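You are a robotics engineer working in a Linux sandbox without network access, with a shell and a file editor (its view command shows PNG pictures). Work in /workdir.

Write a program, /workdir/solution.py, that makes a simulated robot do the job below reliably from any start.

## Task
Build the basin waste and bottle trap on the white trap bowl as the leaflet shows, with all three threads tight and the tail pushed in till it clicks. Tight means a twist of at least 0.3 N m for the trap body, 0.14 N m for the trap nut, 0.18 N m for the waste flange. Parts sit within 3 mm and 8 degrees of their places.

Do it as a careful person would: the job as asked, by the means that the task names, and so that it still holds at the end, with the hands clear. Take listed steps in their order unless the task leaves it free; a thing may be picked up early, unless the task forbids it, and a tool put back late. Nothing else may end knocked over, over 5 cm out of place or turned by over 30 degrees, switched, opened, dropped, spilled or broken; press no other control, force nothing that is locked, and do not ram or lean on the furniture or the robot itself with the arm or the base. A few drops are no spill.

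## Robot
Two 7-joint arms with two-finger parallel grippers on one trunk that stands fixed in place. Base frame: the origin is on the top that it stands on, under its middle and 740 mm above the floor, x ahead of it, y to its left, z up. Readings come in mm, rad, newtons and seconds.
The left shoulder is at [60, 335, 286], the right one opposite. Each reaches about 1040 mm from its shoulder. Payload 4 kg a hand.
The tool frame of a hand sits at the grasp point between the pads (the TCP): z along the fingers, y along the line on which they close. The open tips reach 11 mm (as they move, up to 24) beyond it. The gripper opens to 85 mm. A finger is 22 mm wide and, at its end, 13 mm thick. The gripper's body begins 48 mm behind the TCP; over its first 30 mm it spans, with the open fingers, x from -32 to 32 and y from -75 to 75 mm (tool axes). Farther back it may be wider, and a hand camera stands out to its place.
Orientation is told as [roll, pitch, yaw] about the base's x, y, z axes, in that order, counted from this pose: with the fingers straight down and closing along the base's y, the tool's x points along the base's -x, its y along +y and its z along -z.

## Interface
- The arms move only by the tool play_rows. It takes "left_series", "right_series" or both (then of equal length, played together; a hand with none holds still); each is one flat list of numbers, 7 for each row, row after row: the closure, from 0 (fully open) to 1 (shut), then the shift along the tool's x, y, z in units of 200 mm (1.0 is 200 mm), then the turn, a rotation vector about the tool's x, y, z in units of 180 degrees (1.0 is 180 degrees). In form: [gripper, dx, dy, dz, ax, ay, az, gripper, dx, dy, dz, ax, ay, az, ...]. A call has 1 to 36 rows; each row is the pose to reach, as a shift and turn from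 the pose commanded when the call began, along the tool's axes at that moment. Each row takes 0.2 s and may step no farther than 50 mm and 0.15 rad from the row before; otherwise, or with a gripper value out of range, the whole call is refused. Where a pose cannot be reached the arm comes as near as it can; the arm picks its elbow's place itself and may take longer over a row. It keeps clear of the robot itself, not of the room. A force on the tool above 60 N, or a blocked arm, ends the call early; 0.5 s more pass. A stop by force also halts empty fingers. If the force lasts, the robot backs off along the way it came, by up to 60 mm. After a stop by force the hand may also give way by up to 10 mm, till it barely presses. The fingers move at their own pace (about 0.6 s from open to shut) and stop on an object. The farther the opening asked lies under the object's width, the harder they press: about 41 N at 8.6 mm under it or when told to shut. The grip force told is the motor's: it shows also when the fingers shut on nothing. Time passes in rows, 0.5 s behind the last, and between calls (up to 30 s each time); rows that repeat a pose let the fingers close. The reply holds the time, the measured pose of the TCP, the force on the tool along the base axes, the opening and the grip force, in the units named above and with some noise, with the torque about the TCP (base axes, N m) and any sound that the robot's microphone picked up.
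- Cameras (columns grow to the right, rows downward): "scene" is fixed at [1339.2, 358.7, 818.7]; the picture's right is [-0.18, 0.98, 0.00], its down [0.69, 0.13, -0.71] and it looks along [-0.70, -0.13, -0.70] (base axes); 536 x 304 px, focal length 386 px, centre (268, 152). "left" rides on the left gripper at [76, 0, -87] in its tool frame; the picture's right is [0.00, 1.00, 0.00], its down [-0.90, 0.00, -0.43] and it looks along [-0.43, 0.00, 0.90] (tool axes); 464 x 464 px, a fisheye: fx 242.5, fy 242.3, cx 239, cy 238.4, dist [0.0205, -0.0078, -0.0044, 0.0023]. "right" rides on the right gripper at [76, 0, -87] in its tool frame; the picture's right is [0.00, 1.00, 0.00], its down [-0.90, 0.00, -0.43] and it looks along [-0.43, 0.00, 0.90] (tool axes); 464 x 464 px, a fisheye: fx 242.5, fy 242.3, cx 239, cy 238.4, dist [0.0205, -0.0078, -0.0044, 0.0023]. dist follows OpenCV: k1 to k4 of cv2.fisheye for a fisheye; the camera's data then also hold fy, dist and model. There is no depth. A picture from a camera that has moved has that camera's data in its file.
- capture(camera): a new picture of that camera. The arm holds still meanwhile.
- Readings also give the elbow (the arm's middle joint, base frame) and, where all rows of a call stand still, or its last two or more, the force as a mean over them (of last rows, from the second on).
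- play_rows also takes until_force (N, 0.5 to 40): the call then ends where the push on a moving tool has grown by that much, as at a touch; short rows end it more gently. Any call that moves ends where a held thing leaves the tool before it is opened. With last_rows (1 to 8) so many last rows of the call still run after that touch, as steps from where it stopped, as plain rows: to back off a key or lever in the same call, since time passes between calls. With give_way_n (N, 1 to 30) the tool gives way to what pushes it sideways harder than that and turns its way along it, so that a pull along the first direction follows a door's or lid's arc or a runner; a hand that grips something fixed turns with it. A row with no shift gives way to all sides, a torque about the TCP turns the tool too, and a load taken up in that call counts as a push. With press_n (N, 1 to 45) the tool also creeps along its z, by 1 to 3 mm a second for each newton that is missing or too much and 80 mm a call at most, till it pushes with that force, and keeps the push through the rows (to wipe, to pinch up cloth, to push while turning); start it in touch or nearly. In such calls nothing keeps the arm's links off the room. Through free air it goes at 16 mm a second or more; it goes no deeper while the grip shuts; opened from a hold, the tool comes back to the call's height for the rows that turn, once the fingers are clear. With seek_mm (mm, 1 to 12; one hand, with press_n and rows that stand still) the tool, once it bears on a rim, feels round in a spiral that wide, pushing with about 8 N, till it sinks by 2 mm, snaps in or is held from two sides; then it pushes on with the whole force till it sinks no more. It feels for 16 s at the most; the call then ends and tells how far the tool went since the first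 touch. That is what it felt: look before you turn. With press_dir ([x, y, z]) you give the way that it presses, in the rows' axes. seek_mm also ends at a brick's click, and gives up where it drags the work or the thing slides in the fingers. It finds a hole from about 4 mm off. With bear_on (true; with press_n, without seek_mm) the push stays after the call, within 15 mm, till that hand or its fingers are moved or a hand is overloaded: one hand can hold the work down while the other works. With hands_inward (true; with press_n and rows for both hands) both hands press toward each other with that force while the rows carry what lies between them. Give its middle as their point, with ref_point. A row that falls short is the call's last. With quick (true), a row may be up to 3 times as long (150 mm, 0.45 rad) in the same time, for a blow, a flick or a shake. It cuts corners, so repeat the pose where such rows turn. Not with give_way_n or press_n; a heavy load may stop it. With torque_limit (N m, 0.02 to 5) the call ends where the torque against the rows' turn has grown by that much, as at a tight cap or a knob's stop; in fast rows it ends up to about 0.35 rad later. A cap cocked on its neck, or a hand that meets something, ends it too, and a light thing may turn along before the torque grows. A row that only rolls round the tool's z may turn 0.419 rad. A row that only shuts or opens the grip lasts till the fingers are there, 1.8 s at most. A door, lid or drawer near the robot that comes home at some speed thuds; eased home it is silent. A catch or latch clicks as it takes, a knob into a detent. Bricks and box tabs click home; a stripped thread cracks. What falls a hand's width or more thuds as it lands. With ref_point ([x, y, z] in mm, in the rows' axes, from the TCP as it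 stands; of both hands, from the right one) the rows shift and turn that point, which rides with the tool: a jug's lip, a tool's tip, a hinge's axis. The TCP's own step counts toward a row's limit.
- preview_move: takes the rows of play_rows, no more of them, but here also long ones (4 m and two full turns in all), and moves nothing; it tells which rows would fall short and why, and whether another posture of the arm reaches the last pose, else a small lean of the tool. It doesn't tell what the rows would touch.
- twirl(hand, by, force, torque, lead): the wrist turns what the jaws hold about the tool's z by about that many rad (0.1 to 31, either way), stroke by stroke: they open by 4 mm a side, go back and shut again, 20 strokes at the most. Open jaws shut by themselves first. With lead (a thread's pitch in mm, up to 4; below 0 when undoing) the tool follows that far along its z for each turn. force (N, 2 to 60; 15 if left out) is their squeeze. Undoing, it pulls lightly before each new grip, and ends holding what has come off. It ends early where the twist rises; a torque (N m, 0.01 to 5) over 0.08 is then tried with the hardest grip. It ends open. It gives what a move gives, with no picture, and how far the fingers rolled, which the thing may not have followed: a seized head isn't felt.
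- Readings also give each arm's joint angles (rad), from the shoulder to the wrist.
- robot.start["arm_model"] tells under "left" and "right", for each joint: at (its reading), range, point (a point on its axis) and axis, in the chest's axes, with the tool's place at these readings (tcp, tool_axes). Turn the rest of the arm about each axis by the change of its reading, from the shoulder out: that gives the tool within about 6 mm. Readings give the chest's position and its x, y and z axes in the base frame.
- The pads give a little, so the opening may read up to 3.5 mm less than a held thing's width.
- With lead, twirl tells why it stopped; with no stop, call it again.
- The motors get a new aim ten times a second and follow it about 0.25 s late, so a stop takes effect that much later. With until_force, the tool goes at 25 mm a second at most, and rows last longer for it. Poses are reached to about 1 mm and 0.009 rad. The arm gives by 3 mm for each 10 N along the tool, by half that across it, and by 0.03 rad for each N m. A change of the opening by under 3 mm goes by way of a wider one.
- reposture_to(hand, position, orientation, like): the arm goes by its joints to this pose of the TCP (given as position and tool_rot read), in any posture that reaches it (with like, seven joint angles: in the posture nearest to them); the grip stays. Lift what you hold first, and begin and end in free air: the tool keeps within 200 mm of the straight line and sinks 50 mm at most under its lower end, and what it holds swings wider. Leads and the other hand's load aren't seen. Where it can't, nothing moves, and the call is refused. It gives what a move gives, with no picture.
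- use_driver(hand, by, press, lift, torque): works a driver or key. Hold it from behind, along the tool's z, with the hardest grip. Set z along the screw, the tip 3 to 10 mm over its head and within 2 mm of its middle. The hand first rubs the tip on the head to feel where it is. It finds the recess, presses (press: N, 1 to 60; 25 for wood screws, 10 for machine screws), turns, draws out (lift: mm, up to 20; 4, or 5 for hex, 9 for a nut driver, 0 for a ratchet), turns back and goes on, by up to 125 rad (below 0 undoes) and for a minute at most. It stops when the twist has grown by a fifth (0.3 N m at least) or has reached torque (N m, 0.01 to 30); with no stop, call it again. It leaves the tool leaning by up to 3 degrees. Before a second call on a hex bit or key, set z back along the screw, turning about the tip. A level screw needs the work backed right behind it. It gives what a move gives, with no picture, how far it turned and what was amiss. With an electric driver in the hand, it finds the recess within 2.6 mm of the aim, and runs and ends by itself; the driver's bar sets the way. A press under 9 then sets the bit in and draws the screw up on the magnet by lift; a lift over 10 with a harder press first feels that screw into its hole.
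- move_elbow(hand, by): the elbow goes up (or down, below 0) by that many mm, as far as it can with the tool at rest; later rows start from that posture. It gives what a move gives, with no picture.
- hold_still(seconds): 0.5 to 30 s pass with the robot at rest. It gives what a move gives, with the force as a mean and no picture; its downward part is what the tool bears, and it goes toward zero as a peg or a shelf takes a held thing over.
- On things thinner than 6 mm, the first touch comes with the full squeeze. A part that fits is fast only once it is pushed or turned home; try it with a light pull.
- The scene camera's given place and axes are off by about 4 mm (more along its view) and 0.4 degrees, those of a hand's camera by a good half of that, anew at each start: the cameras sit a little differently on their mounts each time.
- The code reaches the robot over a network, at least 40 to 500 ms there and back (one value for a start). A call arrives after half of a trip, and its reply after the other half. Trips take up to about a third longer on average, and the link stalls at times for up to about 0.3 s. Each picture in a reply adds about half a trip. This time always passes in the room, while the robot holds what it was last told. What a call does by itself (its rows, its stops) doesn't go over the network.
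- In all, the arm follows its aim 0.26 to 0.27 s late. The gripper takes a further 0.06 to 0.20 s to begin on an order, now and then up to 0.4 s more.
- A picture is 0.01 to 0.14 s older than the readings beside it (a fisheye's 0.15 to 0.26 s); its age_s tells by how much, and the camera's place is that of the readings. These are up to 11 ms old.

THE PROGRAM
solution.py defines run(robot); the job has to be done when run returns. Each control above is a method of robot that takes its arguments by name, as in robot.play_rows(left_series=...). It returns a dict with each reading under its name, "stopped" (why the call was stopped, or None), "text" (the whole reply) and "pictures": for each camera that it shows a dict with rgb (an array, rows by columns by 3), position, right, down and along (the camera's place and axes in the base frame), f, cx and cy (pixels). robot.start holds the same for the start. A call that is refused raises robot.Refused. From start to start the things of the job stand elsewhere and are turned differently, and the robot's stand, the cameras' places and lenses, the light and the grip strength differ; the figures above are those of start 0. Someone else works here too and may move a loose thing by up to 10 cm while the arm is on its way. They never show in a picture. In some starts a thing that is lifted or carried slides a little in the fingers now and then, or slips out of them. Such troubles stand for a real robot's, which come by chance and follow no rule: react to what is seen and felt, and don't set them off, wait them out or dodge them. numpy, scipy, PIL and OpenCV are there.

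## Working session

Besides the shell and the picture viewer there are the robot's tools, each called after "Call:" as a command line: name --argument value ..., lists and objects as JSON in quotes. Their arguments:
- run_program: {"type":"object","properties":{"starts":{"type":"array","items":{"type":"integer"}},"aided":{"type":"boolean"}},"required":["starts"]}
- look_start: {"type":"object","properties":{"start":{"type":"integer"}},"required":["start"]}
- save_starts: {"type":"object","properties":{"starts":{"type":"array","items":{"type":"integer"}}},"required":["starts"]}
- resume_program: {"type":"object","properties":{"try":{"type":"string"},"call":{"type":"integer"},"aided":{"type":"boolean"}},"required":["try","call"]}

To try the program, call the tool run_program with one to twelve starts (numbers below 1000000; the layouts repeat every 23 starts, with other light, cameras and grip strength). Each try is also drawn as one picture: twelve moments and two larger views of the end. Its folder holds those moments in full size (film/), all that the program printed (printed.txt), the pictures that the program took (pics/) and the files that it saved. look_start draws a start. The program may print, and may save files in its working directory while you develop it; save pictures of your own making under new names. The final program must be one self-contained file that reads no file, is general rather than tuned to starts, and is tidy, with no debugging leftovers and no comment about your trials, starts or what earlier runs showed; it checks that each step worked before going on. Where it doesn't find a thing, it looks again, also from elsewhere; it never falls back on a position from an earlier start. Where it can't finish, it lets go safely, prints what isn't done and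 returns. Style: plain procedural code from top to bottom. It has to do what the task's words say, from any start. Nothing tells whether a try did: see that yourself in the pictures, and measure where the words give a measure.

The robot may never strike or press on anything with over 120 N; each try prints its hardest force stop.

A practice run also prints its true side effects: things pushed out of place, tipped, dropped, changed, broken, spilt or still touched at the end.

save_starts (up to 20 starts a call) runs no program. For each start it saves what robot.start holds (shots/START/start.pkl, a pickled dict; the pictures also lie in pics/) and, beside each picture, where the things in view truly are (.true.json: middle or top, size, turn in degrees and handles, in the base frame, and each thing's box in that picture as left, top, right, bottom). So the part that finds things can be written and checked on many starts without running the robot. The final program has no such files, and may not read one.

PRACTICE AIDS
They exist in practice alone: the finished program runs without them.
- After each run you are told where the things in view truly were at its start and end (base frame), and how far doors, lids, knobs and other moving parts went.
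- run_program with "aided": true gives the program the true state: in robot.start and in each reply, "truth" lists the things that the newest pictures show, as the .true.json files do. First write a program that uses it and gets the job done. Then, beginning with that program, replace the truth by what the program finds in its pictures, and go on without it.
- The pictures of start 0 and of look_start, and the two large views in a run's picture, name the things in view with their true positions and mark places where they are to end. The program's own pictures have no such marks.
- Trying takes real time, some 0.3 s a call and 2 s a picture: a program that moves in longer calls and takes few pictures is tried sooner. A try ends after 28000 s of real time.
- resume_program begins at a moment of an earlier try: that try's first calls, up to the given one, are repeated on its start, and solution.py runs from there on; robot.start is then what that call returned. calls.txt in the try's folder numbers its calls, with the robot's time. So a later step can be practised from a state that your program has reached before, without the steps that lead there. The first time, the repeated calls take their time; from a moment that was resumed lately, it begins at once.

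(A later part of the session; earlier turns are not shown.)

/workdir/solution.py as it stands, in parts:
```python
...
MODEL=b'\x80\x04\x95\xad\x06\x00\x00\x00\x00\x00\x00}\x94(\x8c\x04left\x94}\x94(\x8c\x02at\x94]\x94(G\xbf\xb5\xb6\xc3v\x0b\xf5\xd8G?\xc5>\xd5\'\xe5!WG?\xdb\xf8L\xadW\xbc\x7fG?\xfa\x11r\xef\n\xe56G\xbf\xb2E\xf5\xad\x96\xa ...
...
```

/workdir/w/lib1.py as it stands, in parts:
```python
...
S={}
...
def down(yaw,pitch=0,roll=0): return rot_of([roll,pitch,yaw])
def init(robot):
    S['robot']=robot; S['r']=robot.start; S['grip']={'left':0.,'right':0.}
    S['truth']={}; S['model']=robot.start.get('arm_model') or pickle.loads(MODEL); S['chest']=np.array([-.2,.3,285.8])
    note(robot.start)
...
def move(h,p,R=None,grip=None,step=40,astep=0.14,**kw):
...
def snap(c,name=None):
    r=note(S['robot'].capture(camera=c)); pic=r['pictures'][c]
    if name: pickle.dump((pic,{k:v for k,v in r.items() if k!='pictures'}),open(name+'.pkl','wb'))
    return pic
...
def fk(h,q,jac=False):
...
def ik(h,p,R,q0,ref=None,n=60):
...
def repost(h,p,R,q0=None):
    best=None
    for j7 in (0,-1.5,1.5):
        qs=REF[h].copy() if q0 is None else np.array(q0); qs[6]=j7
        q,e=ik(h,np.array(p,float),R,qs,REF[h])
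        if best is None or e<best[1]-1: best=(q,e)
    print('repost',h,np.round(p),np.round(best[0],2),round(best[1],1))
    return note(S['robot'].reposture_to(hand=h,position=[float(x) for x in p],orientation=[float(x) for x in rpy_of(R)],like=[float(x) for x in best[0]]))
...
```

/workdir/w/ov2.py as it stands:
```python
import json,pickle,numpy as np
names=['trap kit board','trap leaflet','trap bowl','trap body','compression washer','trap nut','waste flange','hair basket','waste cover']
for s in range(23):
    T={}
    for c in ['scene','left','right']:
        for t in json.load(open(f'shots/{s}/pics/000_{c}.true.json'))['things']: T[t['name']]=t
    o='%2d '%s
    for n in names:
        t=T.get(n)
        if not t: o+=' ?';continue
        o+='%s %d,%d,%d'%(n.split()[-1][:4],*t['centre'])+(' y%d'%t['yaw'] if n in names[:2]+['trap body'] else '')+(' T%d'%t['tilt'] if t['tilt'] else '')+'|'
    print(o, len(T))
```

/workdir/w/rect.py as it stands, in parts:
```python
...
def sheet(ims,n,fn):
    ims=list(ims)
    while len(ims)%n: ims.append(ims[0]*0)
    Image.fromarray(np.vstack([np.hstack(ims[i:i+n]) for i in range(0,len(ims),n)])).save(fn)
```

View /workdir/w/a.png

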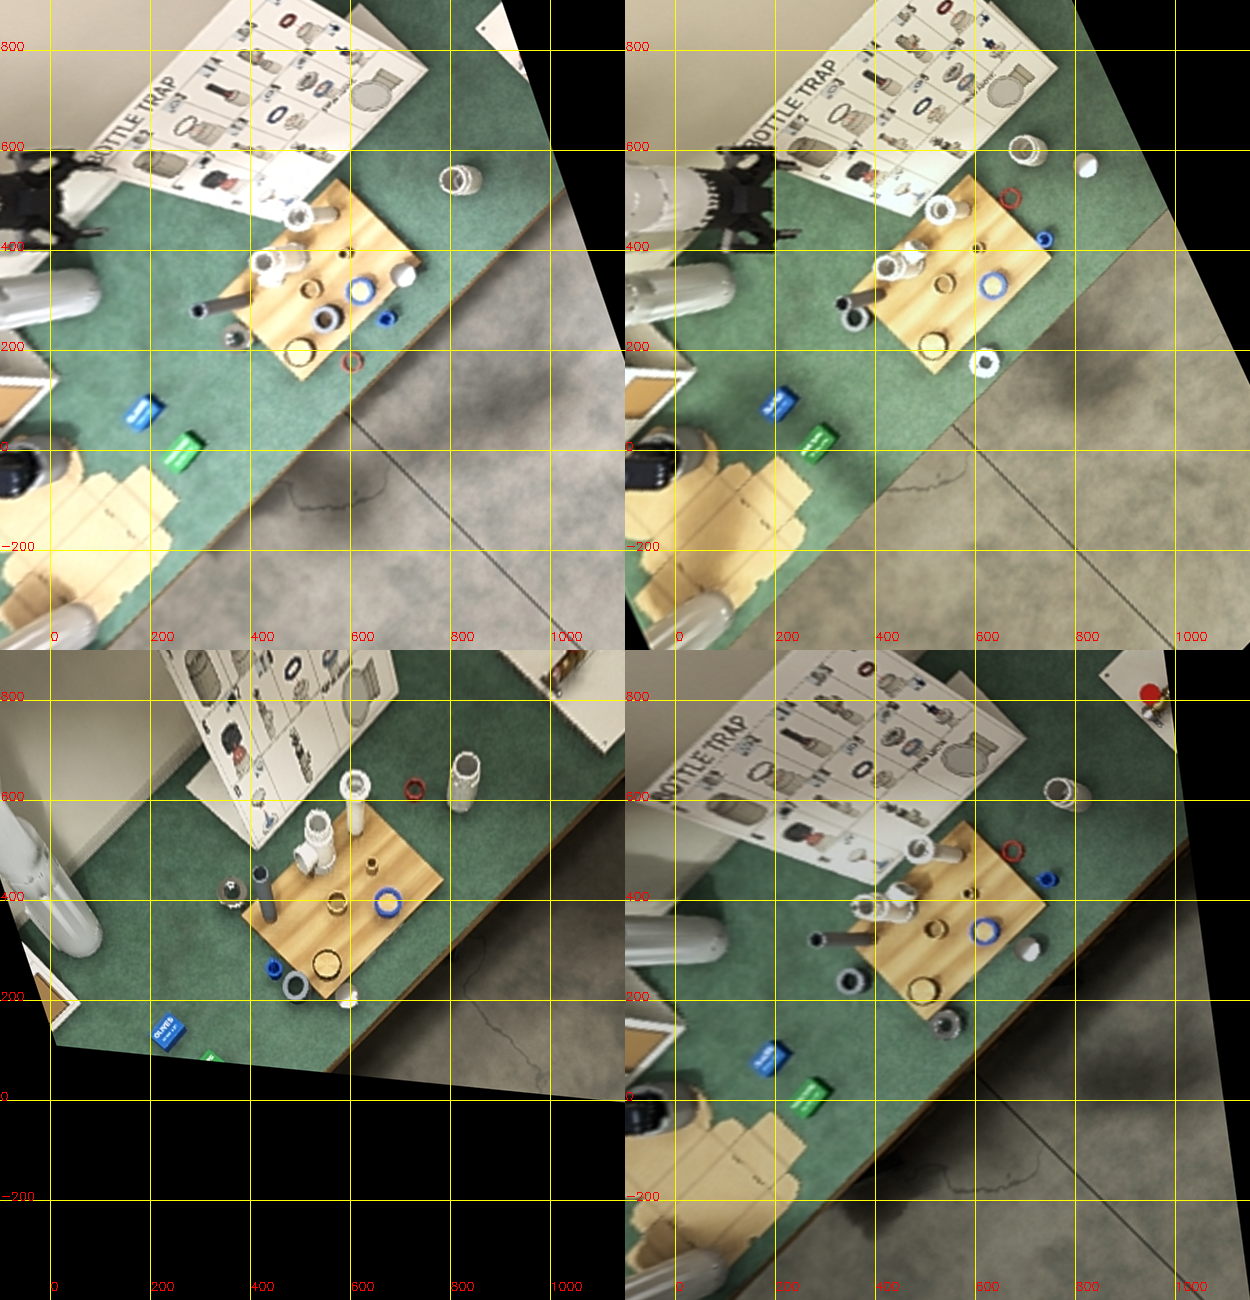

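```bash
cd /workdir; cat > w/t2.py <<'E'
exec(open('w/lib1.py').read())
np.set_printoptions(precision=2,suppress=True,linewidth=200)
d=pickle.load(open('shots/0/start.pkl','rb'))
S['model']=d['arm_model'];S['chest']=np.array(d['chest position'])
def side(az,tilt):
    z=np.array([np.cos(az)*np.cos(tilt),np.sin(az)*np.cos(tilt),-np.sin(tilt)]); y=np.array([np.sin(az),-np.cos(az),0]); return np.stack([np.cross(y,z),y,z],1)
rng=np.random.default_rng(0)
for az in (60,80,100,120,135):
  R=side(np.radians(az),np.radians(13)); p=np.array([410,30,28.])
  sols=[]
  for k in range(40):
    q0=rng.uniform(-1,1,7)*[2,1.5,2,1,2,1.5,2]+[0,0,0,1.3,0,0,0]
    q,e=ik('right',p,R,q0)
    if e<1:
        pt=fk('right',q,True)[3]; rg=np.array(S['model']['right']['range']); m=np.minimum(q-rg[:,0],rg[:,1]-q).min()
        sols.append((round(m,2),q,pt[3]))
  sols.sort(key=lambda s:-s[0]-s[2][2]/600)
  print(az,R[:,0]); [print('   ',*s) for s in sols[:3]]
E
python3 w/t2.py
cat w/lib1.py > solution.py; cat >> solution.py <<'E'
def run(robot):
    init(robot)
    r=move('left',[520,300,330])
    r=repost('left',[450,100,250],down(np.pi-0.7))
    for g in (0,0.2,0.35,0.5,0.65,0.8,0.9,1.0):
        move('left',[410,30,34],grip=g); r=move('left',[410,30,30]); print(g,r['left_width'],r['left_position'],r['left_tool_rot'],r['left_force'])
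        if g in (0,.35,1): snap('left','grip%d'%(g*100))
        r=move('left',[410,30,5],step=1,until_force=4); print('   ',r['stopped'],r['left_position'],r['left_force'],r['time_s'])
    print(r['text']); print(r.keys())
    move('left',[410,30,100])
E
```

```text
60 [0.11 0.19 0.97]
    0.16 [ 0.35  1.44 -0.1   2.37  0.65 -1.82  0.49] [ 453.   -191.05  342.03]
    0.16 [ 0.34  1.44 -0.12  2.37  0.66 -1.8   0.5 ] [ 455.4  -197.65  341.11]
    0.16 [ 0.11  1.5  -0.35  2.37  0.7  -1.61  0.75] [ 477.39 -288.86  316.67]
80 [0.04 0.22 0.97]
    0.37 [ 0.25  1.31  0.05  2.16  1.13 -1.53  0.28] [ 454.88 -234.92  394.95]
    0.34 [ 0.4   1.32  0.23  2.17  1.08 -1.71  0.19] [ 437.46 -174.66  387.42]
    0.25 [ 0.48  1.34  0.32  2.17  1.05 -1.8   0.14] [ 426.31 -145.58  379.44]
100 [-0.04  0.22  0.97]
    0.69 [-0.13  1.33 -0.39  1.84  1.81 -0.97 -0.07] [ 463.68 -390.04  386.96]
    0.69 [-0.16  1.35 -0.43  1.84  1.83 -0.93 -0.09] [ 463.1  -400.95  382.07]
    0.69 [-0.18  1.36 -0.46  1.84  1.85 -0.9  -0.1 ] [ 462.53 -408.91  378.18]
120 [-0.11  0.19  0.97]
    0.77 [ 0.03  1.34 -0.28  1.49  2.16 -1.27 -0.43] [ 468.98 -324.54  383.45]
    0.63 [ 0.15  1.31 -0.07  1.49  2.   -1.42 -0.34] [ 462.62 -273.48  393.29]
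    0.44 [ 0.31  1.32  0.19  1.5   1.83 -1.61 -0.27] [ 449.47 -211.04  390.98]
135 [-0.16  0.16  0.97]
    0.59 [ 0.05  1.44 -0.43  1.18 -0.65  1.44  2.47] [ 476.6  -316.65  341.52]
    0.57 [ 0.05  1.44 -0.42  1.18  2.48 -1.44 -0.67] [ 476.32 -313.92  342.91]
    0.61 [-0.13  1.59 -0.86  1.17 -0.22  1.31  2.19] [ 476.27 -389.7   283.51]
```

Call:
run_program --starts '[0]'

```text
start 0: the program ran to its end; ended at 65 s after 30 calls; force stops 0; side effects: none; picture: runs/007_start0/film.png
truly, at the start (base frame, mm): trap bowl middle [863.0, 496.0, 30.0], turned 124.0 degrees; bowl seal middle [520.0, 216.0, 26.0], turned 45.0 degrees; dip tube middle [408.0, 316.0, 69.0], turned 45.0 degrees; compression washer middle [528.0, 160.0, 13.0], turned -110.0 degrees; basin gasket middle [639.0, 335.0, 27.0], turned 45.0 degrees; hair basket middle [726.0, 603.0, 21.0], turned -99.0 degrees; waste cover middle [500.0, 404.0, 27.0], turned 94.0 degrees; trap body middle [685.0, 270.0, 39.0], turned 60.0 degrees; trap nut middle [437.0, 251.0, 25.0], turned -125.0 degrees; waste tail middle [576.0, 484.0, 64.0], turned 45.0 degrees; waste flange middle [675.0, 511.0, 9.0], turned -138.0 degrees; trap leaflet middle [452.0, 630.0, 133.0], turned 42.0 degrees; trap kit board middle [550.0, 356.0, 16.0], turned 45.0 degrees
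truly, at the end (base frame, mm): trap bowl middle [863.0, 496.0, 30.0], turned 124.0 degrees; bowl seal middle [520.0, 216.0, 26.0], turned 45.0 degrees; dip tube middle [408.0, 316.0, 69.0], turned 45.0 degrees; compression washer middle [528.0, 160.0, 13.0], turned -110.0 degrees; basin gasket middle [639.0, 335.0, 27.0], turned 45.0 degrees; hair basket middle [726.0, 603.0, 21.0], turned -99.0 degrees; waste cover middle [500.0, 404.0, 27.0], turned 94.0 degrees; trap body middle [685.0, 270.0, 39.0], turned 60.0 degrees; trap nut middle [437.0, 251.0, 25.0], turned -125.0 degrees; waste tail middle [576.0, 484.0, 64.0], turned 45.0 degrees; waste flange middle [675.0, 511.0, 9.0], turned -138.0 degrees; clip pack middle [281.0, 16.0, 9.0], turned 49.0 degrees; olive pack middle [203.0, 94.0, 9.0], turned 49.0 degrees; trap kit board middle [550.0, 356.0, 16.0], turned 45.0 degrees
ot [409.9, 29.7, 22.1] [-0.9, 0.5, 0.4] 41.2
0.65 29.9 [410.4, 30.4, 29.6] [0.0, -0.003, 2.441] [0.6, -0.9, -0.2]
    stopped in row 9 (left hand): the force on the tool changed by as much as was asked; the commanded pose now lies on the row's line, as far along as the tool got [410.2, 29.9, 23.6] [-0.3, 0.4, 0.2] 46.8
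0.8 17.7 [410.0, 30.1, 30.1] [0.0, -0.002, 2.44] [0.1, 0.1, 0.3]
    stopped in row 9 (left hand): the force on the tool changed by as much as was asked; the commanded pose now lies on the row's line, as far along as the tool got [410.1, 30.0, 24.1] [0.1, 0.0, 0.0] 52.3
0.9 8.7 [410.3, 30.9, 29.9] [0.0, -0.002, 2.44] [-0.6, 0.5, 0.2]
    stopped in row 8 (left hand): the force on the tool changed by as much as was asked; the commanded pose now lies on the row's line, as far along as the tool got [409.5, 30.0, 24.3] [0.1, 0.1, 0.5] 57.5
1.0 0.0 [409.3, 29.6, 29.4] [0.0, -0.002, 2.44] [0.1, 0.7, -0.3]
    stopped in row 10 (left hand): the force on the tool changed by as much as was asked; the commanded pose now lies on the row's line, as far along as the tool got [410.5, 29.4, 23.9] [-0.8, 0.1, 1.9] 63.7
time_s: 63.7
left_position: [410.5, 29.4, 23.9]
left_tool_rot: [0.0, 0.0, 2.44]
left_force: [-0.8, 0.1, 1.9]
left_wrist_torque: [-0.03, 0.0, -0.02]
left_width: 0.0
left_finger_force: 33.3
left_joint angles: [0.59, 0.761, -0.175, 1.796, 0.213, 0.604, -0.194]
left_elbow: [302.2, 173.7, 592.4]
right_position: [499.2, -335.1, 244.2]
right_tool_rot: [0.0, 0.0, 0.002]
right_force: [-1.2, 0.4, -0.6]
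right_wrist_torque: [0.01, 0.0, 0.03]
right_width: 84.9
right_finger_force: 0.0
right_joint angles: [0.728, 0.557, 1.171, 1.641, -0.529, 1.302, -2.606]
right_elbow: [239.5, -184.7, 639.0]
left joints allow a turn about the tool's z of: [4.014, -4.014]
chest position: [-0.1, -0.1, 285.7]
chest axes: [[1.0, 0.0, 0.0], [0.0, 1.0, 0.0], [0.0, 0.0, 1.0]]
stopped in row 10 (left hand): the force on the tool changed by as much as was asked; the commanded pose now lies on the row's line, as far along as the tool got
dict_keys(['stopped', 'text', 'time_s', 'left_position', 'left_tool_rot', 'left_force', 'left_wrist_torque', 'left_width', 'left_finger_force', 'left_joint angles', 'left_elbow', 'right_position', 'right_tool_rot', 'right_force', 'right_wrist_torque', 'right_width', 'right_finger_force', 'right_joint angles', 'right_elbow', "left joints allow a turn about the tool's z of", 'chest position', 'chest axes', 'stopped in row 10 (left hand)', 'pictures'])
```

```bash
cd /workdir; head -20 $(ls -d runs/*|tail -1)/printed.txt
```

```text
repost left [450 100 250] [ 0.37  0.41 -0.23  1.55  0.1   1.2   0.08] 0.0
0 85.2 [410.1, 30.1, 30.3] [0.0, -0.003, 2.442] [-0.3, -0.7, 0.0]
    stopped in row 23 (left hand): the force on the tool changed by as much as was asked; the commanded pose now lies on the row's line, as far along as the tool got [410.9, 29.9, 10.7] [-0.2, -0.4, 0.8] 21.8
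0.2 68.4 [410.2, 30.3, 30.0] [0.0, -0.002, 2.442] [0.1, 0.7, 0.7]
    stopped in row 16 (left hand): the force on the tool changed by as much as was asked; the commanded pose now lies on the row's line, as far along as the tool got [409.6, 29.8, 16.7] [-0.5, 1.1, 0.4] 28.7
0.35 55.7 [409.1, 30.2, 29.7] [0.0, -0.002, 2.442] [-1.1, -0.9, 0.4]
    stopped in row 12 (left hand): the force on the tool changed by as much as was asked; the commanded pose now lies on the row's line, as far along as the tool got [410.4, 29.5, 19.9] [-0.5, 1.5, 1.2] 35.4
0.5 43.3 [409.6, 29.9, 29.4] [0.0, -0.003, 2.441] [0.5, 0.0, 0.1]
    stopped in row 11 (left hand): the force on the tool changed by as much as was asked; the commanded pose now lies on the row's line, as far along as the tool got [409.9, 29.7, 22.1] [-0.9, 0.5, 0.4] 41.2
0.65 29.9 [410.4, 30.4, 29.6] [0.0, -0.003, 2.441] [0.6, -0.9, -0.2]
    stopped in row 9 (left hand): the force on the tool changed by as much as was asked; the commanded pose now lies on the row's line, as far along as the tool got [410.2, 29.9, 23.6] [-0.3, 0.4, 0.2] 46.8
0.8 17.7 [410.0, 30.1, 30.1] [0.0, -0.002, 2.44] [0.1, 0.1, 0.3]
    stopped in row 9 (left hand): the force on the tool changed by as much as was asked; the commanded pose now lies on the row's line, as far along as the tool got [410.1, 30.0, 24.1] [0.1, 0.0, 0.0] 52.3
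0.9 8.7 [410.3, 30.9, 29.9] [0.0, -0.002, 2.44] [-0.6, 0.5, 0.2]
    stopped in row 8 (left hand): the force on the tool changed by as much as was asked; the commanded pose now lies on the row's line, as far along as the tool got [409.5, 30.0, 24.3] [0.1, 0.1, 0.5] 57.5
1.0 0.0 [409.3, 29.6, 29.4] [0.0, -0.002, 2.44] [0.1, 0.7, -0.3]
    stopped in row 10 (left hand): the force on the tool changed by as much as was asked; the commanded pose now lies on the row's line, as far along as the tool got [410.5, 29.4, 23.9] [-0.8, 0.1, 1.9] 63.7
time_s: 63.7
left_position: [410.5, 29.4, 23.9]
left_tool_rot: [0.0, 0.0, 2.44]
```

```bash
cd /workdir
cat > w/motion.py <<'E'
import numpy as np
import cv2
from scipy.spatial.transform import Rotation

UP = np.array([0.0, 0.0, 1.0])
TOOL_DOWN = np.diag([-1.0, 1.0, -1.0])
S = {}


def unit(v):
    v = np.asarray(v, float)
    return v / (np.linalg.norm(v) + 1e-12)


def turn(vector):
    return Rotation.from_rotvec(vector).as_matrix()


def turn_of(matrix):
    return Rotation.from_matrix(matrix).as_rotvec()


def heading(angle):
    return np.array([np.cos(angle), np.sin(angle), 0.0])


def swing(a, b):
    """The shortest turn that takes direction a to direction b."""
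    c = np.cross(a, b)
    return turn(unit(c) * np.arctan2(np.linalg.norm(c), np.dot(a, b)))


def tool(yaw, back=UP):
    """Tool axes for a yaw, with the wrist in direction `back` from the fingers."""
    return swing(UP, unit(back)) @ turn(UP * yaw) @ TOOL_DOWN


def yaw_of(axes):
    level = swing(-axes[:, 2], UP) @ axes
    return np.arctan2(-level[1, 0], -level[0, 0])


def wrap(angle):
    return (angle + np.pi) % (2 * np.pi) - np.pi


def tip_reach(width):
    return np.interp(width, [0, 18, 30, 43, 56, 68, 85], [24.2, 24.1, 23.6, 22.1, 19.9, 16.8, 10.8])


def call(name, **arguments):
    reply = getattr(S["robot"], name)(**arguments)
    S["now"].update(reply)
    return reply


def pose(hand="left"):
    now = S["now"]
    axes = Rotation.from_euler("xyz", now[hand + "_tool_rot"]).as_matrix() @ TOOL_DOWN
    return np.array(now[hand + "_position"], float), axes


def forward(hand, joints):
    model = S["model"][hand]
    rot, shift, axes, points = np.eye(3), S["chest"], [], []
    for axis, point, angle in zip(model["axis"], model["point"], joints - model["at"]):
        axes.append(rot @ axis)
        points.append(rot @ point + shift)
        step = cv2.Rodrigues(unit(axis) * angle)[0]
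        shift = rot @ (point - step @ point) + shift
        rot = rot @ step
    place = rot @ model["tcp"] + shift
    jacobian = np.vstack([np.cross(axes, place - np.array(points)).T / 300, np.array(axes).T])
    return place, rot @ np.array(model["tool_axes"]).T, jacobian


def inverse(hand, place, axes, seed):
    joints = np.array(seed, float)
    limits = np.array(S["model"][hand]["range"]) + [0.12, -0.12]
    limits[3, 0] = 0.3
    for _ in range(40):
        p, r, jacobian = forward(hand, joints)
        error = np.r_[(place - p) / 300, turn_of(axes @ r.T)]
        size = np.linalg.norm(error)
        if size < 2e-3:
            return joints
        step = jacobian.T @ np.linalg.solve(jacobian @ jacobian.T + 2e-3 * np.eye(6), error * min(1, 0.4 / size))
        joints = np.clip(joints + step, limits[:, 0], limits[:, 1])
    return None


def left_posture(place, axes):
    reach = place[:2] - [60, 335]
    azimuth = np.arctan2(reach[1], reach[0])
    roll = np.clip(wrap(np.pi + azimuth - yaw_of(axes)), -2.7, 2.7)
    return inverse("left", place, axes, [-azimuth, 0.7, 0, 1.3, 0, 1.0, roll])


def reposture(hand, place, axes, like):
    angles = Rotation.from_matrix(axes @ TOOL_DOWN).as_euler("xyz")
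    return call("reposture_to", hand=hand, position=np.array(place, float).tolist(), orientation=angles.tolist(),
                like=np.array(like, float).tolist())


def play(hand, path, **options):
    start, axes = pose(hand)
    rows = []
    for place, rot in path:
        rows += [S["closure"][hand], *(axes.T @ (place - start) / 200), *(turn_of(axes.T @ rot) / np.pi)]
    return call("play_rows", **{hand + "_series": [float(v) for v in rows]}, **options)


def travel(stops, hand="left", pace=40.0, **options):
    """Go through (place, axes) stops on straight lines; the wrist rolls on the side that its joint allows."""
    place, axes = pose(hand)
    path = []
    for goal, goal_axes in stops:
        goal = np.array(goal, float)
        goal_axes = axes if goal_axes is None else goal_axes
        yaw, spin = yaw_of(axes), wrap(yaw_of(goal_axes) - yaw_of(axes))
        if hand == "left" and abs(spin) > 0.3:
            a, b = (np.arctan2(p[1] - 335, p[0] - 60) for p in (place, goal))
            spin = wrap(yaw + spin - np.pi - b) + b - wrap(yaw - np.pi - a) - a
        lean = np.linalg.norm(goal_axes[:, 2] - axes[:, 2]) * 1.15
        count = int(np.ceil(max(np.linalg.norm(goal - place) / pace, np.hypot(spin, lean) / 0.135, 1)))
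        for k in np.arange(1, count + 1) / count:
            back = -(1 - k) * axes[:, 2] - k * goal_axes[:, 2]
            path.append((place + k * (goal - place), tool(yaw + k * spin, back)))
        place, axes = goal, goal_axes
    while path:
        axes = pose(hand)[1]
        count = 0
        while count < min(36, len(path)) and np.linalg.norm(turn_of(axes.T @ path[count][1])) < 2.95:
            count += 1
        reply = play(hand, path[:count], **options)
        path = path[count:]
        if reply["stopped"] or "out of reach" in reply["text"]:
            return False
    return True


def move(place, axes=None, hand="left", pace=40.0, **options):
    return travel([(place, axes)], hand, pace, **options)


def settle(place, axes, hand="left", within=0.3):
    for _ in range(4):
        p, r = pose(hand)
        if np.linalg.norm(p - place) < within and np.linalg.norm(turn_of(r.T @ axes)) < 0.006:
            return
        move(place, axes, hand)


def shift(vector, hand="left", pace=40.0, **options):
    return move(pose(hand)[0] + vector, None, hand, pace, **options)


def jaws(width, hand="left"):
    S["closure"][hand] = float(np.clip(1 - width / 85.3, 0, 1))
    play(hand, [pose(hand)])
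    return S["now"][hand + "_width"]
E
cat > w/dev.py <<'E'
import pickle
def dinit(robot):
    S.update(robot=robot,now=dict(robot.start),closure={h:0. for h in('left','right')},chest=np.array(robot.start['chest position']),T={})
    m=robot.start.get('arm_model') or pickle.loads(MODEL)
    S['model']={h:{k:np.array(v) for k,v in m[h].items()} for h in m}
    for h in('left','right'):
        if robot.start[h+'_finger_force']>5: S['closure'][h]=1.
        else: S['closure'][h]=float(np.clip(1-robot.start[h+'_width']/85.3,0,1))
    tr(robot.start)
    np.set_printoptions(precision=2,suppress=True,linewidth=200)
def tr(r):
    for t in r.get('truth') or []: S['T'][t['name'].split()[-1]]=t
def snap(c,name=None):
    r=S['robot'].capture(camera=c); tr(r); pic=r['pictures'][c]
    if name: pickle.dump((pic,{k:v for k,v in S['now'].items() if k not in('pictures','arm_model','truth')},r.get('truth')),open(name+'.pkl','wb'))
    return pic
def say(tag,h='left'):
    n=S['now']; extra=[l for l in n['text'].split('\n') if not l.startswith(('time_s','left_','right_','chest','left joints','right joints'))]
    print('%6.1f'%n['time_s'],tag,n[h+'_position'],n[h+'_tool_rot'],'F',n[h+'_force'],'M',n[h+'_wrist_torque'],'w',n[h+'_width'],n[h+'_finger_force'],'|'.join(extra).replace('; the commanded pose now lies on the row\'s line, as far along as the tool got','').replace('the force on the tool changed by as much as was asked','touch'))
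def tru(*names):
    snap('scene')
    for n in names:
        t=S['T'][n]; print('     TRUE',n,t['centre'],'yaw',t['yaw'],'tilt',t['tilt'],t['foot_top_z'])
def side(az,tilt):
    z=heading(az)*np.cos(tilt)-UP*np.sin(tilt); y=heading(az-np.pi/2); return np.stack([np.cross(y,z),y,z],1)
E
python3 - <<'E'
import pickle
d=pickle.load(open('/workdir/shots/0/start.pkl','rb'))
open('/workdir/w/dev.py','a').write('MODEL=%r\n'%pickle.dumps(d['arm_model']))
E
cat > w/aid.py <<'E'
B=np.array([410.,30,0]); YB=np.radians(225)
def apick(n,tipz,w,yaw,back=UP,tag=None):
    c=np.array(S['T'][n]['centre'],float); R=tool(yaw,back); g=np.array([c[0],c[1],tipz])+back*tip_reach(w)
    p=pose()[0]; S['closure']['left']=1-min(85,w+22)/85.3
    H=max(p[2],170)
    travel([([p[0],p[1],H],None),([*(g+back*70)[:2],H],R),(g+back*70,R)]); snap('left',n+'_pre')
    move(g+back*15,R); settle(g+back*15,R); move(g,R,pace=5,until_force=10); say(n+' down')
    jaws(0); say(n+' shut'); snap('left',n+'_shut')
    shift(UP*25,pace=8); say(n+' lifted'); snap('left',n+'_held')
    return g
def stage0():
    move([520,330,330]); p=np.array([600,380,300.]); R=tool(np.pi); reposture('left',p,R,left_posture(p,R))
    c=np.array(S['T']['bowl']['centre']); az=np.arctan2(c[1]-335,c[0]-60)
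    for t in np.arange(0,0.9,0.05):
        back=UP*np.cos(t)-heading(az)*np.sin(t); R=tool(np.pi+az,back)
        if left_posture(c+UP*70,R) is not None and left_posture(c,R) is not None: break
    print('tilt',t)
    g=apick('bowl',25,55,np.pi+az,back)
    off=g-[c[0],c[1],0]; Q=turn(UP*(np.radians(-41)-az)); R2=Q@R
    travel([(g+UP*100,R),([650,400,200],R),(B+Q@off+UP*150,R2),(B+Q@off+UP*8,R2)]); move(B+Q@off-UP*3,R2,pace=2,until_force=4); say('bowl down')
    jaws(85); shift(-R2[:,2]*90); tru('bowl')
    move(B+[0,60,260],tool(YB))
    Rr=side(np.radians(110),np.radians(13)); g=np.array(S['T']['bowl']['centre'],float)*[1,1,0]+UP*26-Rr[:,2]*3
    p=g-Rr[:,2]*90+UP*110
    q=inverse('right',p,Rr,[0,1.3,-0.3,1.6,2.0,-1.1,-0.3]); print(q)
    reposture('right',p,Rr,q); say('right rep','right')
    move(g-Rr[:,2]*70,Rr,'right'); say('right low','right'); snap('right','r_pre')
    move(g,Rr,'right',pace=5,until_force=10); say('right in','right')
    jaws(0,'right'); say('right shut','right'); snap('right','r_hold'); tru('bowl')
    # fine steps
    move(B+[0,0,110],tool(YB)); say('over'); snap('left','bowl_over')
    for k in range(6):
        shift(np.array([0.3,0,0])); say('step')
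    for k in range(3):
        shift(np.array([0.,0,0])); say('still')
def run(robot):
    dinit(robot); stage0()
E
cat w/motion.py w/dev.py w/aid.py > solution.py
```

```text
(no output)
```

Call:
run_program --starts '[0]' --aided true

```text
start 0: the program ran to its end; ended at 80 s after 38 calls; force stops 0; side effects: bt bowl is still touched; picture: runs/008_start0/film.png
truly, at the start (base frame, mm): trap bowl middle [863.0, 496.0, 30.0], turned 124.0 degrees; bowl seal middle [520.0, 216.0, 26.0], turned 45.0 degrees; dip tube middle [408.0, 316.0, 69.0], turned 45.0 degrees; compression washer middle [528.0, 160.0, 13.0], turned -110.0 degrees; basin gasket middle [639.0, 335.0, 27.0], turned 45.0 degrees; hair basket middle [726.0, 603.0, 21.0], turned -99.0 degrees; waste cover middle [500.0, 404.0, 27.0], turned 94.0 degrees; trap body middle [685.0, 270.0, 39.0], turned 60.0 degrees; trap nut middle [437.0, 251.0, 25.0], turned -125.0 degrees; waste tail middle [576.0, 484.0, 64.0], turned 45.0 degrees; waste flange middle [675.0, 511.0, 9.0], turned -138.0 degrees; trap leaflet middle [452.0, 630.0, 133.0], turned 42.0 degrees; trap kit board middle [550.0, 356.0, 16.0], turned 45.0 degrees
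truly, at the end (base frame, mm): trap bowl middle [412.0, 31.0, 30.0], turned 72.0 degrees; bowl seal middle [520.0, 216.0, 26.0], turned 45.0 degrees; dip tube middle [408.0, 316.0, 69.0], turned 45.0 degrees; compression washer middle [528.0, 160.0, 13.0], turned -110.0 degrees; basin gasket middle [639.0, 335.0, 27.0], turned 45.0 degrees; hair basket middle [726.0, 603.0, 21.0], turned -99.0 degrees; waste cover middle [500.0, 404.0, 27.0], turned 94.0 degrees; trap body middle [685.0, 270.0, 39.0], turned 60.0 degrees; trap nut middle [437.0, 251.0, 25.0], turned -125.0 degrees; waste tail middle [576.0, 484.0, 64.0], turned 45.0 degrees; waste flange middle [675.0, 511.0, 9.0], turned -138.0 degrees; clip pack middle [281.0, 16.0, 9.0], turned 49.0 degrees; olive pack middle [203.0, 94.0, 9.0], turned 49.0 degrees; trap kit board middle [550.0, 356.0, 16.0], turned 45.0 degrees
tilt 0.35000000000000003
  26.8 bowl down [855.6, 495.2, 43.5] [-0.004, 0.347, -2.946] F [-0.3, 0.4, -0.9] M [-0.05, -0.04, 0.03] w 77.0 0.0 
  28.8 bowl shut [855.5, 495.2, 43.4] [-0.004, 0.347, -2.946] F [1.0, 0.0, -0.4] M [0.03, 0.01, 0.0] w 54.4 41.0 
  31.1 bowl lifted [855.5, 495.0, 68.6] [-0.002, 0.347, -2.946] F [-0.8, 0.0, -0.2] M [0.01, 0.01, 0.0] w 54.4 41.2 
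  40.0 bowl down [406.0, 34.9, 43.7] [-0.002, 0.356, 2.426] F [0.1, -0.8, 0.6] M [0.02, 0.01, 0.03] w 54.4 40.6 stopped in row 6 (left hand): touch
     TRUE bowl [412.0, 30.0, 30.0] yaw 72.0 tilt 0 [0.0, 60.0]
[-0.18  1.03 -0.26  1.7   2.13 -1.35 -0.49]
  58.1 right rep [442.7, -55.5, 157.0] [-0.01, 1.34, -1.237] F [0.2, 0.4, 0.9] M [0.02, 0.0, 0.01] w 84.9 0.0 
  59.6 right low [436.5, -37.0, 42.1] [0.007, 1.351, -1.21] F [0.2, -0.3, -0.8] M [0.04, -0.02, -0.02] w 84.9 0.0 
  64.1 right in [412.7, 28.0, 26.9] [-0.002, 1.338, -1.22] F [0.0, 0.5, 1.0] M [0.0, 0.02, 0.0] w 84.9 0.0 
  66.1 right shut [412.9, 28.0, 27.1] [0.002, 1.339, -1.216] F [0.2, 0.1, 0.4] M [0.0, -0.02, 0.0] w 55.6 40.7 
     TRUE bowl [412.0, 31.0, 30.0] yaw 72.0 tilt 0 [0.0, 60.0]
  69.3 over [411.0, 28.2, 109.9] [0.004, 0.0, -2.356] F [-0.9, 0.3, 0.1] M [0.02, 0.0, 0.02] w 85.0 0.0 
  71.0 step [411.2, 28.4, 110.3] [0.005, 0.0, -2.356] F [-0.3, 0.1, 0.5] M [-0.01, 0.01, 0.01] w 85.0 0.1 
  72.2 step [412.4, 28.6, 110.3] [0.005, 0.0, -2.356] F [0.3, 0.7, -0.3] M [0.0, -0.03, 0.0] w 85.0 0.2 
  73.3 step [412.0, 29.9, 110.2] [0.005, 0.0, -2.356] F [-0.2, 0.5, 0.1] M [-0.01, 0.03, 0.0] w 85.0 0.1 
  74.4 step [412.0, 29.7, 110.3] [0.005, 0.0, -2.356] F [-0.6, 0.4, -0.2] M [0.04, -0.01, 0.01] w 85.0 0.1 
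  75.5 step [412.0, 29.7, 110.3] [0.005, 0.0, -2.356] F [-1.3, 0.1, -0.4] M [0.02, 0.02, 0.05] w 85.0 0.1 
  76.6 step [413.1, 29.8, 110.0] [0.005, 0.0, -2.356] F [-0.6, -0.1, 0.2] M [0.04, 0.02, -0.02] w 85.0 0.1 
  77.7 still [412.9, 29.8, 109.9] [0.005, 0.0, -2.356] F [0.4, 0.8, 1.5] M [0.01, 0.02, -0.01] w 85.0 0.0 
  78.8 still [412.9, 29.8, 110.0] [0.005, 0.0, -2.356] F [0.7, 0.5, 0.4] M [-0.04, 0.06, 0.0] w 85.0 0.0 
  79.9 still [412.9, 29.8, 109.9] [0.005, 0.0, -2.356] F [-0.4, 0.1, 0.1] M [0.0, -0.01, 0.02] w 85.0 0.1
```

```bash
cd /workdir; head -14 $(ls -d runs/*|tail -1)/printed.txt; tail -1 $(ls -d runs/*|tail -1)/calls.txt
```

```text
tilt 0.35000000000000003
  26.8 bowl down [855.6, 495.2, 43.5] [-0.004, 0.347, -2.946] F [-0.3, 0.4, -0.9] M [-0.05, -0.04, 0.03] w 77.0 0.0 
  28.8 bowl shut [855.5, 495.2, 43.4] [-0.004, 0.347, -2.946] F [1.0, 0.0, -0.4] M [0.03, 0.01, 0.0] w 54.4 41.0 
  31.1 bowl lifted [855.5, 495.0, 68.6] [-0.002, 0.347, -2.946] F [-0.8, 0.0, -0.2] M [0.01, 0.01, 0.0] w 54.4 41.2 
  40.0 bowl down [406.0, 34.9, 43.7] [-0.002, 0.356, 2.426] F [0.1, -0.8, 0.6] M [0.02, 0.01, 0.03] w 54.4 40.6 stopped in row 6 (left hand): touch
     TRUE bowl [412.0, 30.0, 30.0] yaw 72.0 tilt 0 [0.0, 60.0]
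[-0.18  1.03 -0.26  1.7   2.13 -1.35 -0.49]
  58.1 right rep [442.7, -55.5, 157.0] [-0.01, 1.34, -1.237] F [0.2, 0.4, 0.9] M [0.02, 0.0, 0.01] w 84.9 0.0 
  59.6 right low [436.5, -37.0, 42.1] [0.007, 1.351, -1.21] F [0.2, -0.3, -0.8] M [0.04, -0.02, -0.02] w 84.9 0.0 
  64.1 right in [412.7, 28.0, 26.9] [-0.002, 1.338, -1.22] F [0.0, 0.5, 1.0] M [0.0, 0.02, 0.0] w 84.9 0.0 
  66.1 right shut [412.9, 28.0, 27.1] [0.002, 1.339, -1.216] F [0.2, 0.1, 0.4] M [0.0, -0.02, 0.0] w 55.6 40.7 
     TRUE bowl [412.0, 31.0, 30.0] yaw 72.0 tilt 0 [0.0, 60.0]
  69.3 over [411.0, 28.2, 109.9] [0.004, 0.0, -2.356] F [-0.9, 0.3, 0.1] M [0.02, 0.0, 0.02] w 85.0 0.0 
  71.0 step [411.2, 28.4, 110.3] [0.005, 0.0, -2.356] F [-0.3, 0.1, 0.5] M [-0.01, 0.01, 0.01] w 85.0 0.1 
38 79.9 s play_rows
```

```bash
cd /workdir; python3 - <<'E'
exec(open('/workdir/w/rect.py').read())
ims=[pickle.load(open(f'runs/008_start0/{n}.pkl','rb'))[0]['rgb'] for n in ('bowl_held','r_hold','bowl_over')]
sheet(ims,3,'w/a.png')
E
ls runs/008_start0/film; python3 -c "
from PIL import Image; print(Image.open('/workdir/runs/008_start0/film.png').size, Image.open('/workdir/runs/008_start0/film/00_0s.png').size)"
```

```text
00_0s.png
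01_14s.png
02_21s.png
03_27s.png
04_38s.png
05_43s.png
06_58s.png
07_64s.png
08_67s.png
09_72s.png
10_78s.png
11_80s.png
(1280, 1000) (640, 400)
```

View /workdir/w/a.png

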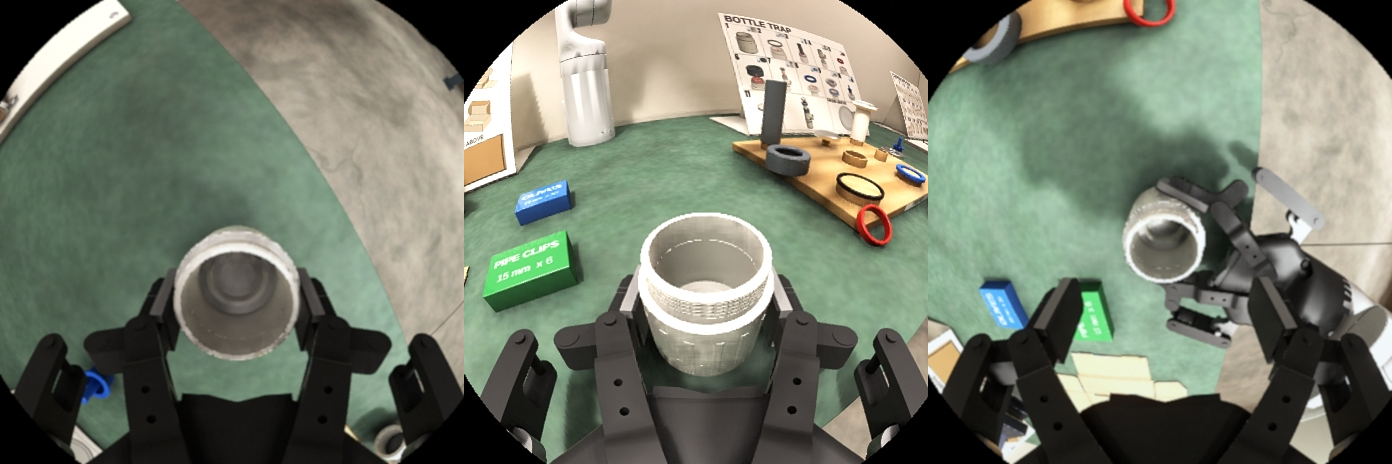

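View /workdir/runs/008_start0/film.png

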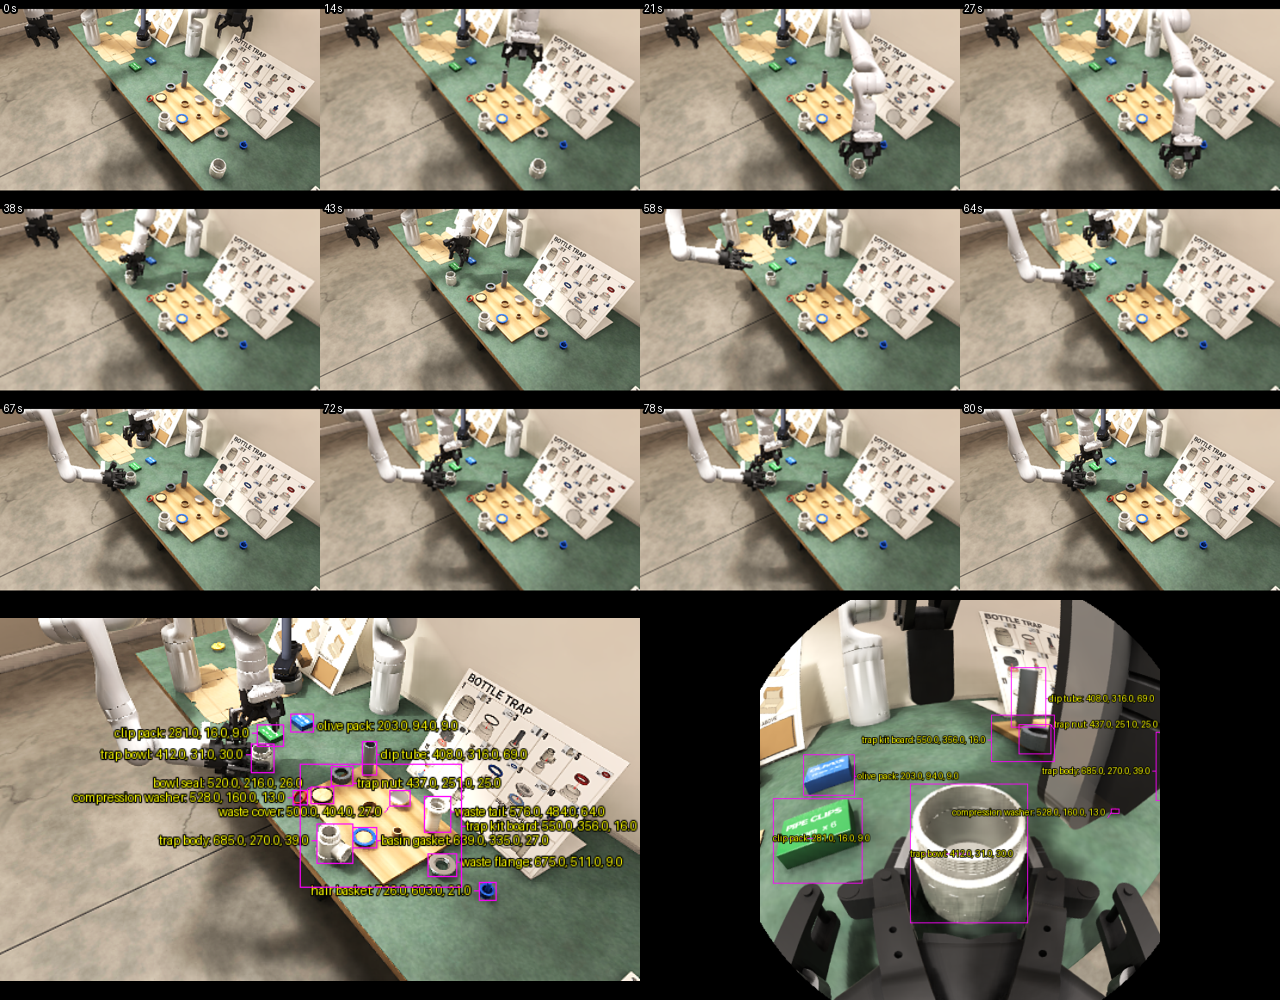

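```bash
cd /workdir; cat runs/008_start0/calls.txt | sed -n 14,26p | tr '\n' ';'; python3 - <<'E'
s=open('w/aid.py').read()
s=s[:s.index("    move(B+[0,60,260]")]
s=s.replace("YB=np.radians(225)","YB=np.radians(265)")
s+='''
def stage1():
    tru('bowl'); move(B+[-20,90,260],tool(YB))
    Rr=side(np.radians(100),np.radians(7)); g=np.array(S['T']['bowl']['centre'],float)*[1,1,0]+UP*31-Rr[:,2]*7
    p=g-Rr[:,2]*90+UP*110
    q=inverse('right',p,Rr,[0,1.3,-0.3,1.6,2.0,-1.1,-0.3]); print(q)
    reposture('right',p,Rr,q); say('right rep','right')
    move(g-Rr[:,2]*70+UP*10,Rr,'right'); move(g-Rr[:,2]*70,Rr,'right',pace=5,until_force=10);say('right low','right'); snap('right','r_pre')
    move(g,Rr,'right',pace=5,until_force=10); say('right in','right')
    jaws(0,'right'); say('right shut','right'); snap('right','r_hold'); tru('bowl')
    for k,(d,y) in enumerate([([0,0,130],265),([0,-40,190],175),([0,-30,200],85)]):
        move(B+d,tool(np.radians(y))); say('over'); snap('left','bowl_over%d'%k)
def axis(): return np.array(S['T']['bowl']['centre'],float)*[1,1,0]
def aplace(n,z0,z1,force=5,H=200,yaw=None,seek=True):
    R=tool(YB if yaw is None else yaw); p=pose()[0]; A=axis(); H=max(H,z0+20)
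    travel([([p[0],p[1],H],None),(A+UP*H,R),(A+UP*z0,R)]); settle(A+UP*z0,R); say(n+' above'); snap('left',n+'_above'); snap('right',n+'_aboveR')
    move(A+UP*z1,R,pace=2,until_force=force); say(n+' in'); snap('right',n+'_inR'); tru(n,'bowl')
def seek(n,f=10,mm=3):
    play('left',[pose()]*3,press_n=f,seek_mm=mm); say(n+' seek'); tru(n)
def let(n,w,up=50):
    jaws(w); shift(UP*up,pace=15); tru(n,'bowl'); snap('left',n+'_done'); snap('right',n+'_doneR')
def run(robot):
    dinit(robot); stage1()
    apick('seal',24.3,54,np.pi); aplace('seal',19.9+66,19.9+44); seek('seal'); let('seal',65)
    apick('tube',92,28,np.pi); aplace('tube',23.6+68+66,23.6+68,H=230); seek('tube'); let('tube',45)
    y=np.radians(S['T']['body']['yaw'])
    apick('body',62,44,y+np.pi); aplace('body',22+62+108,22+62+40,H=230); seek('body'); snap('left','body_seat')
'''
open('w/aid.py','w').write(s)
E
cat w/motion.py w/dev.py w/aid.py > solution.py
```

```text
14 31.5 s capture;15 37.7 s play_rows;16 40.0 s play_rows;17 41.3 s play_rows;18 42.8 s play_rows;19 43.2 s capture;20 46.8 s play_rows;21 58.1 s reposture_to;22 59.6 s play_rows;23 60.0 s capture;24 64.1 s play_rows;25 66.1 s play_rows;26 66.5 s capture;
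```

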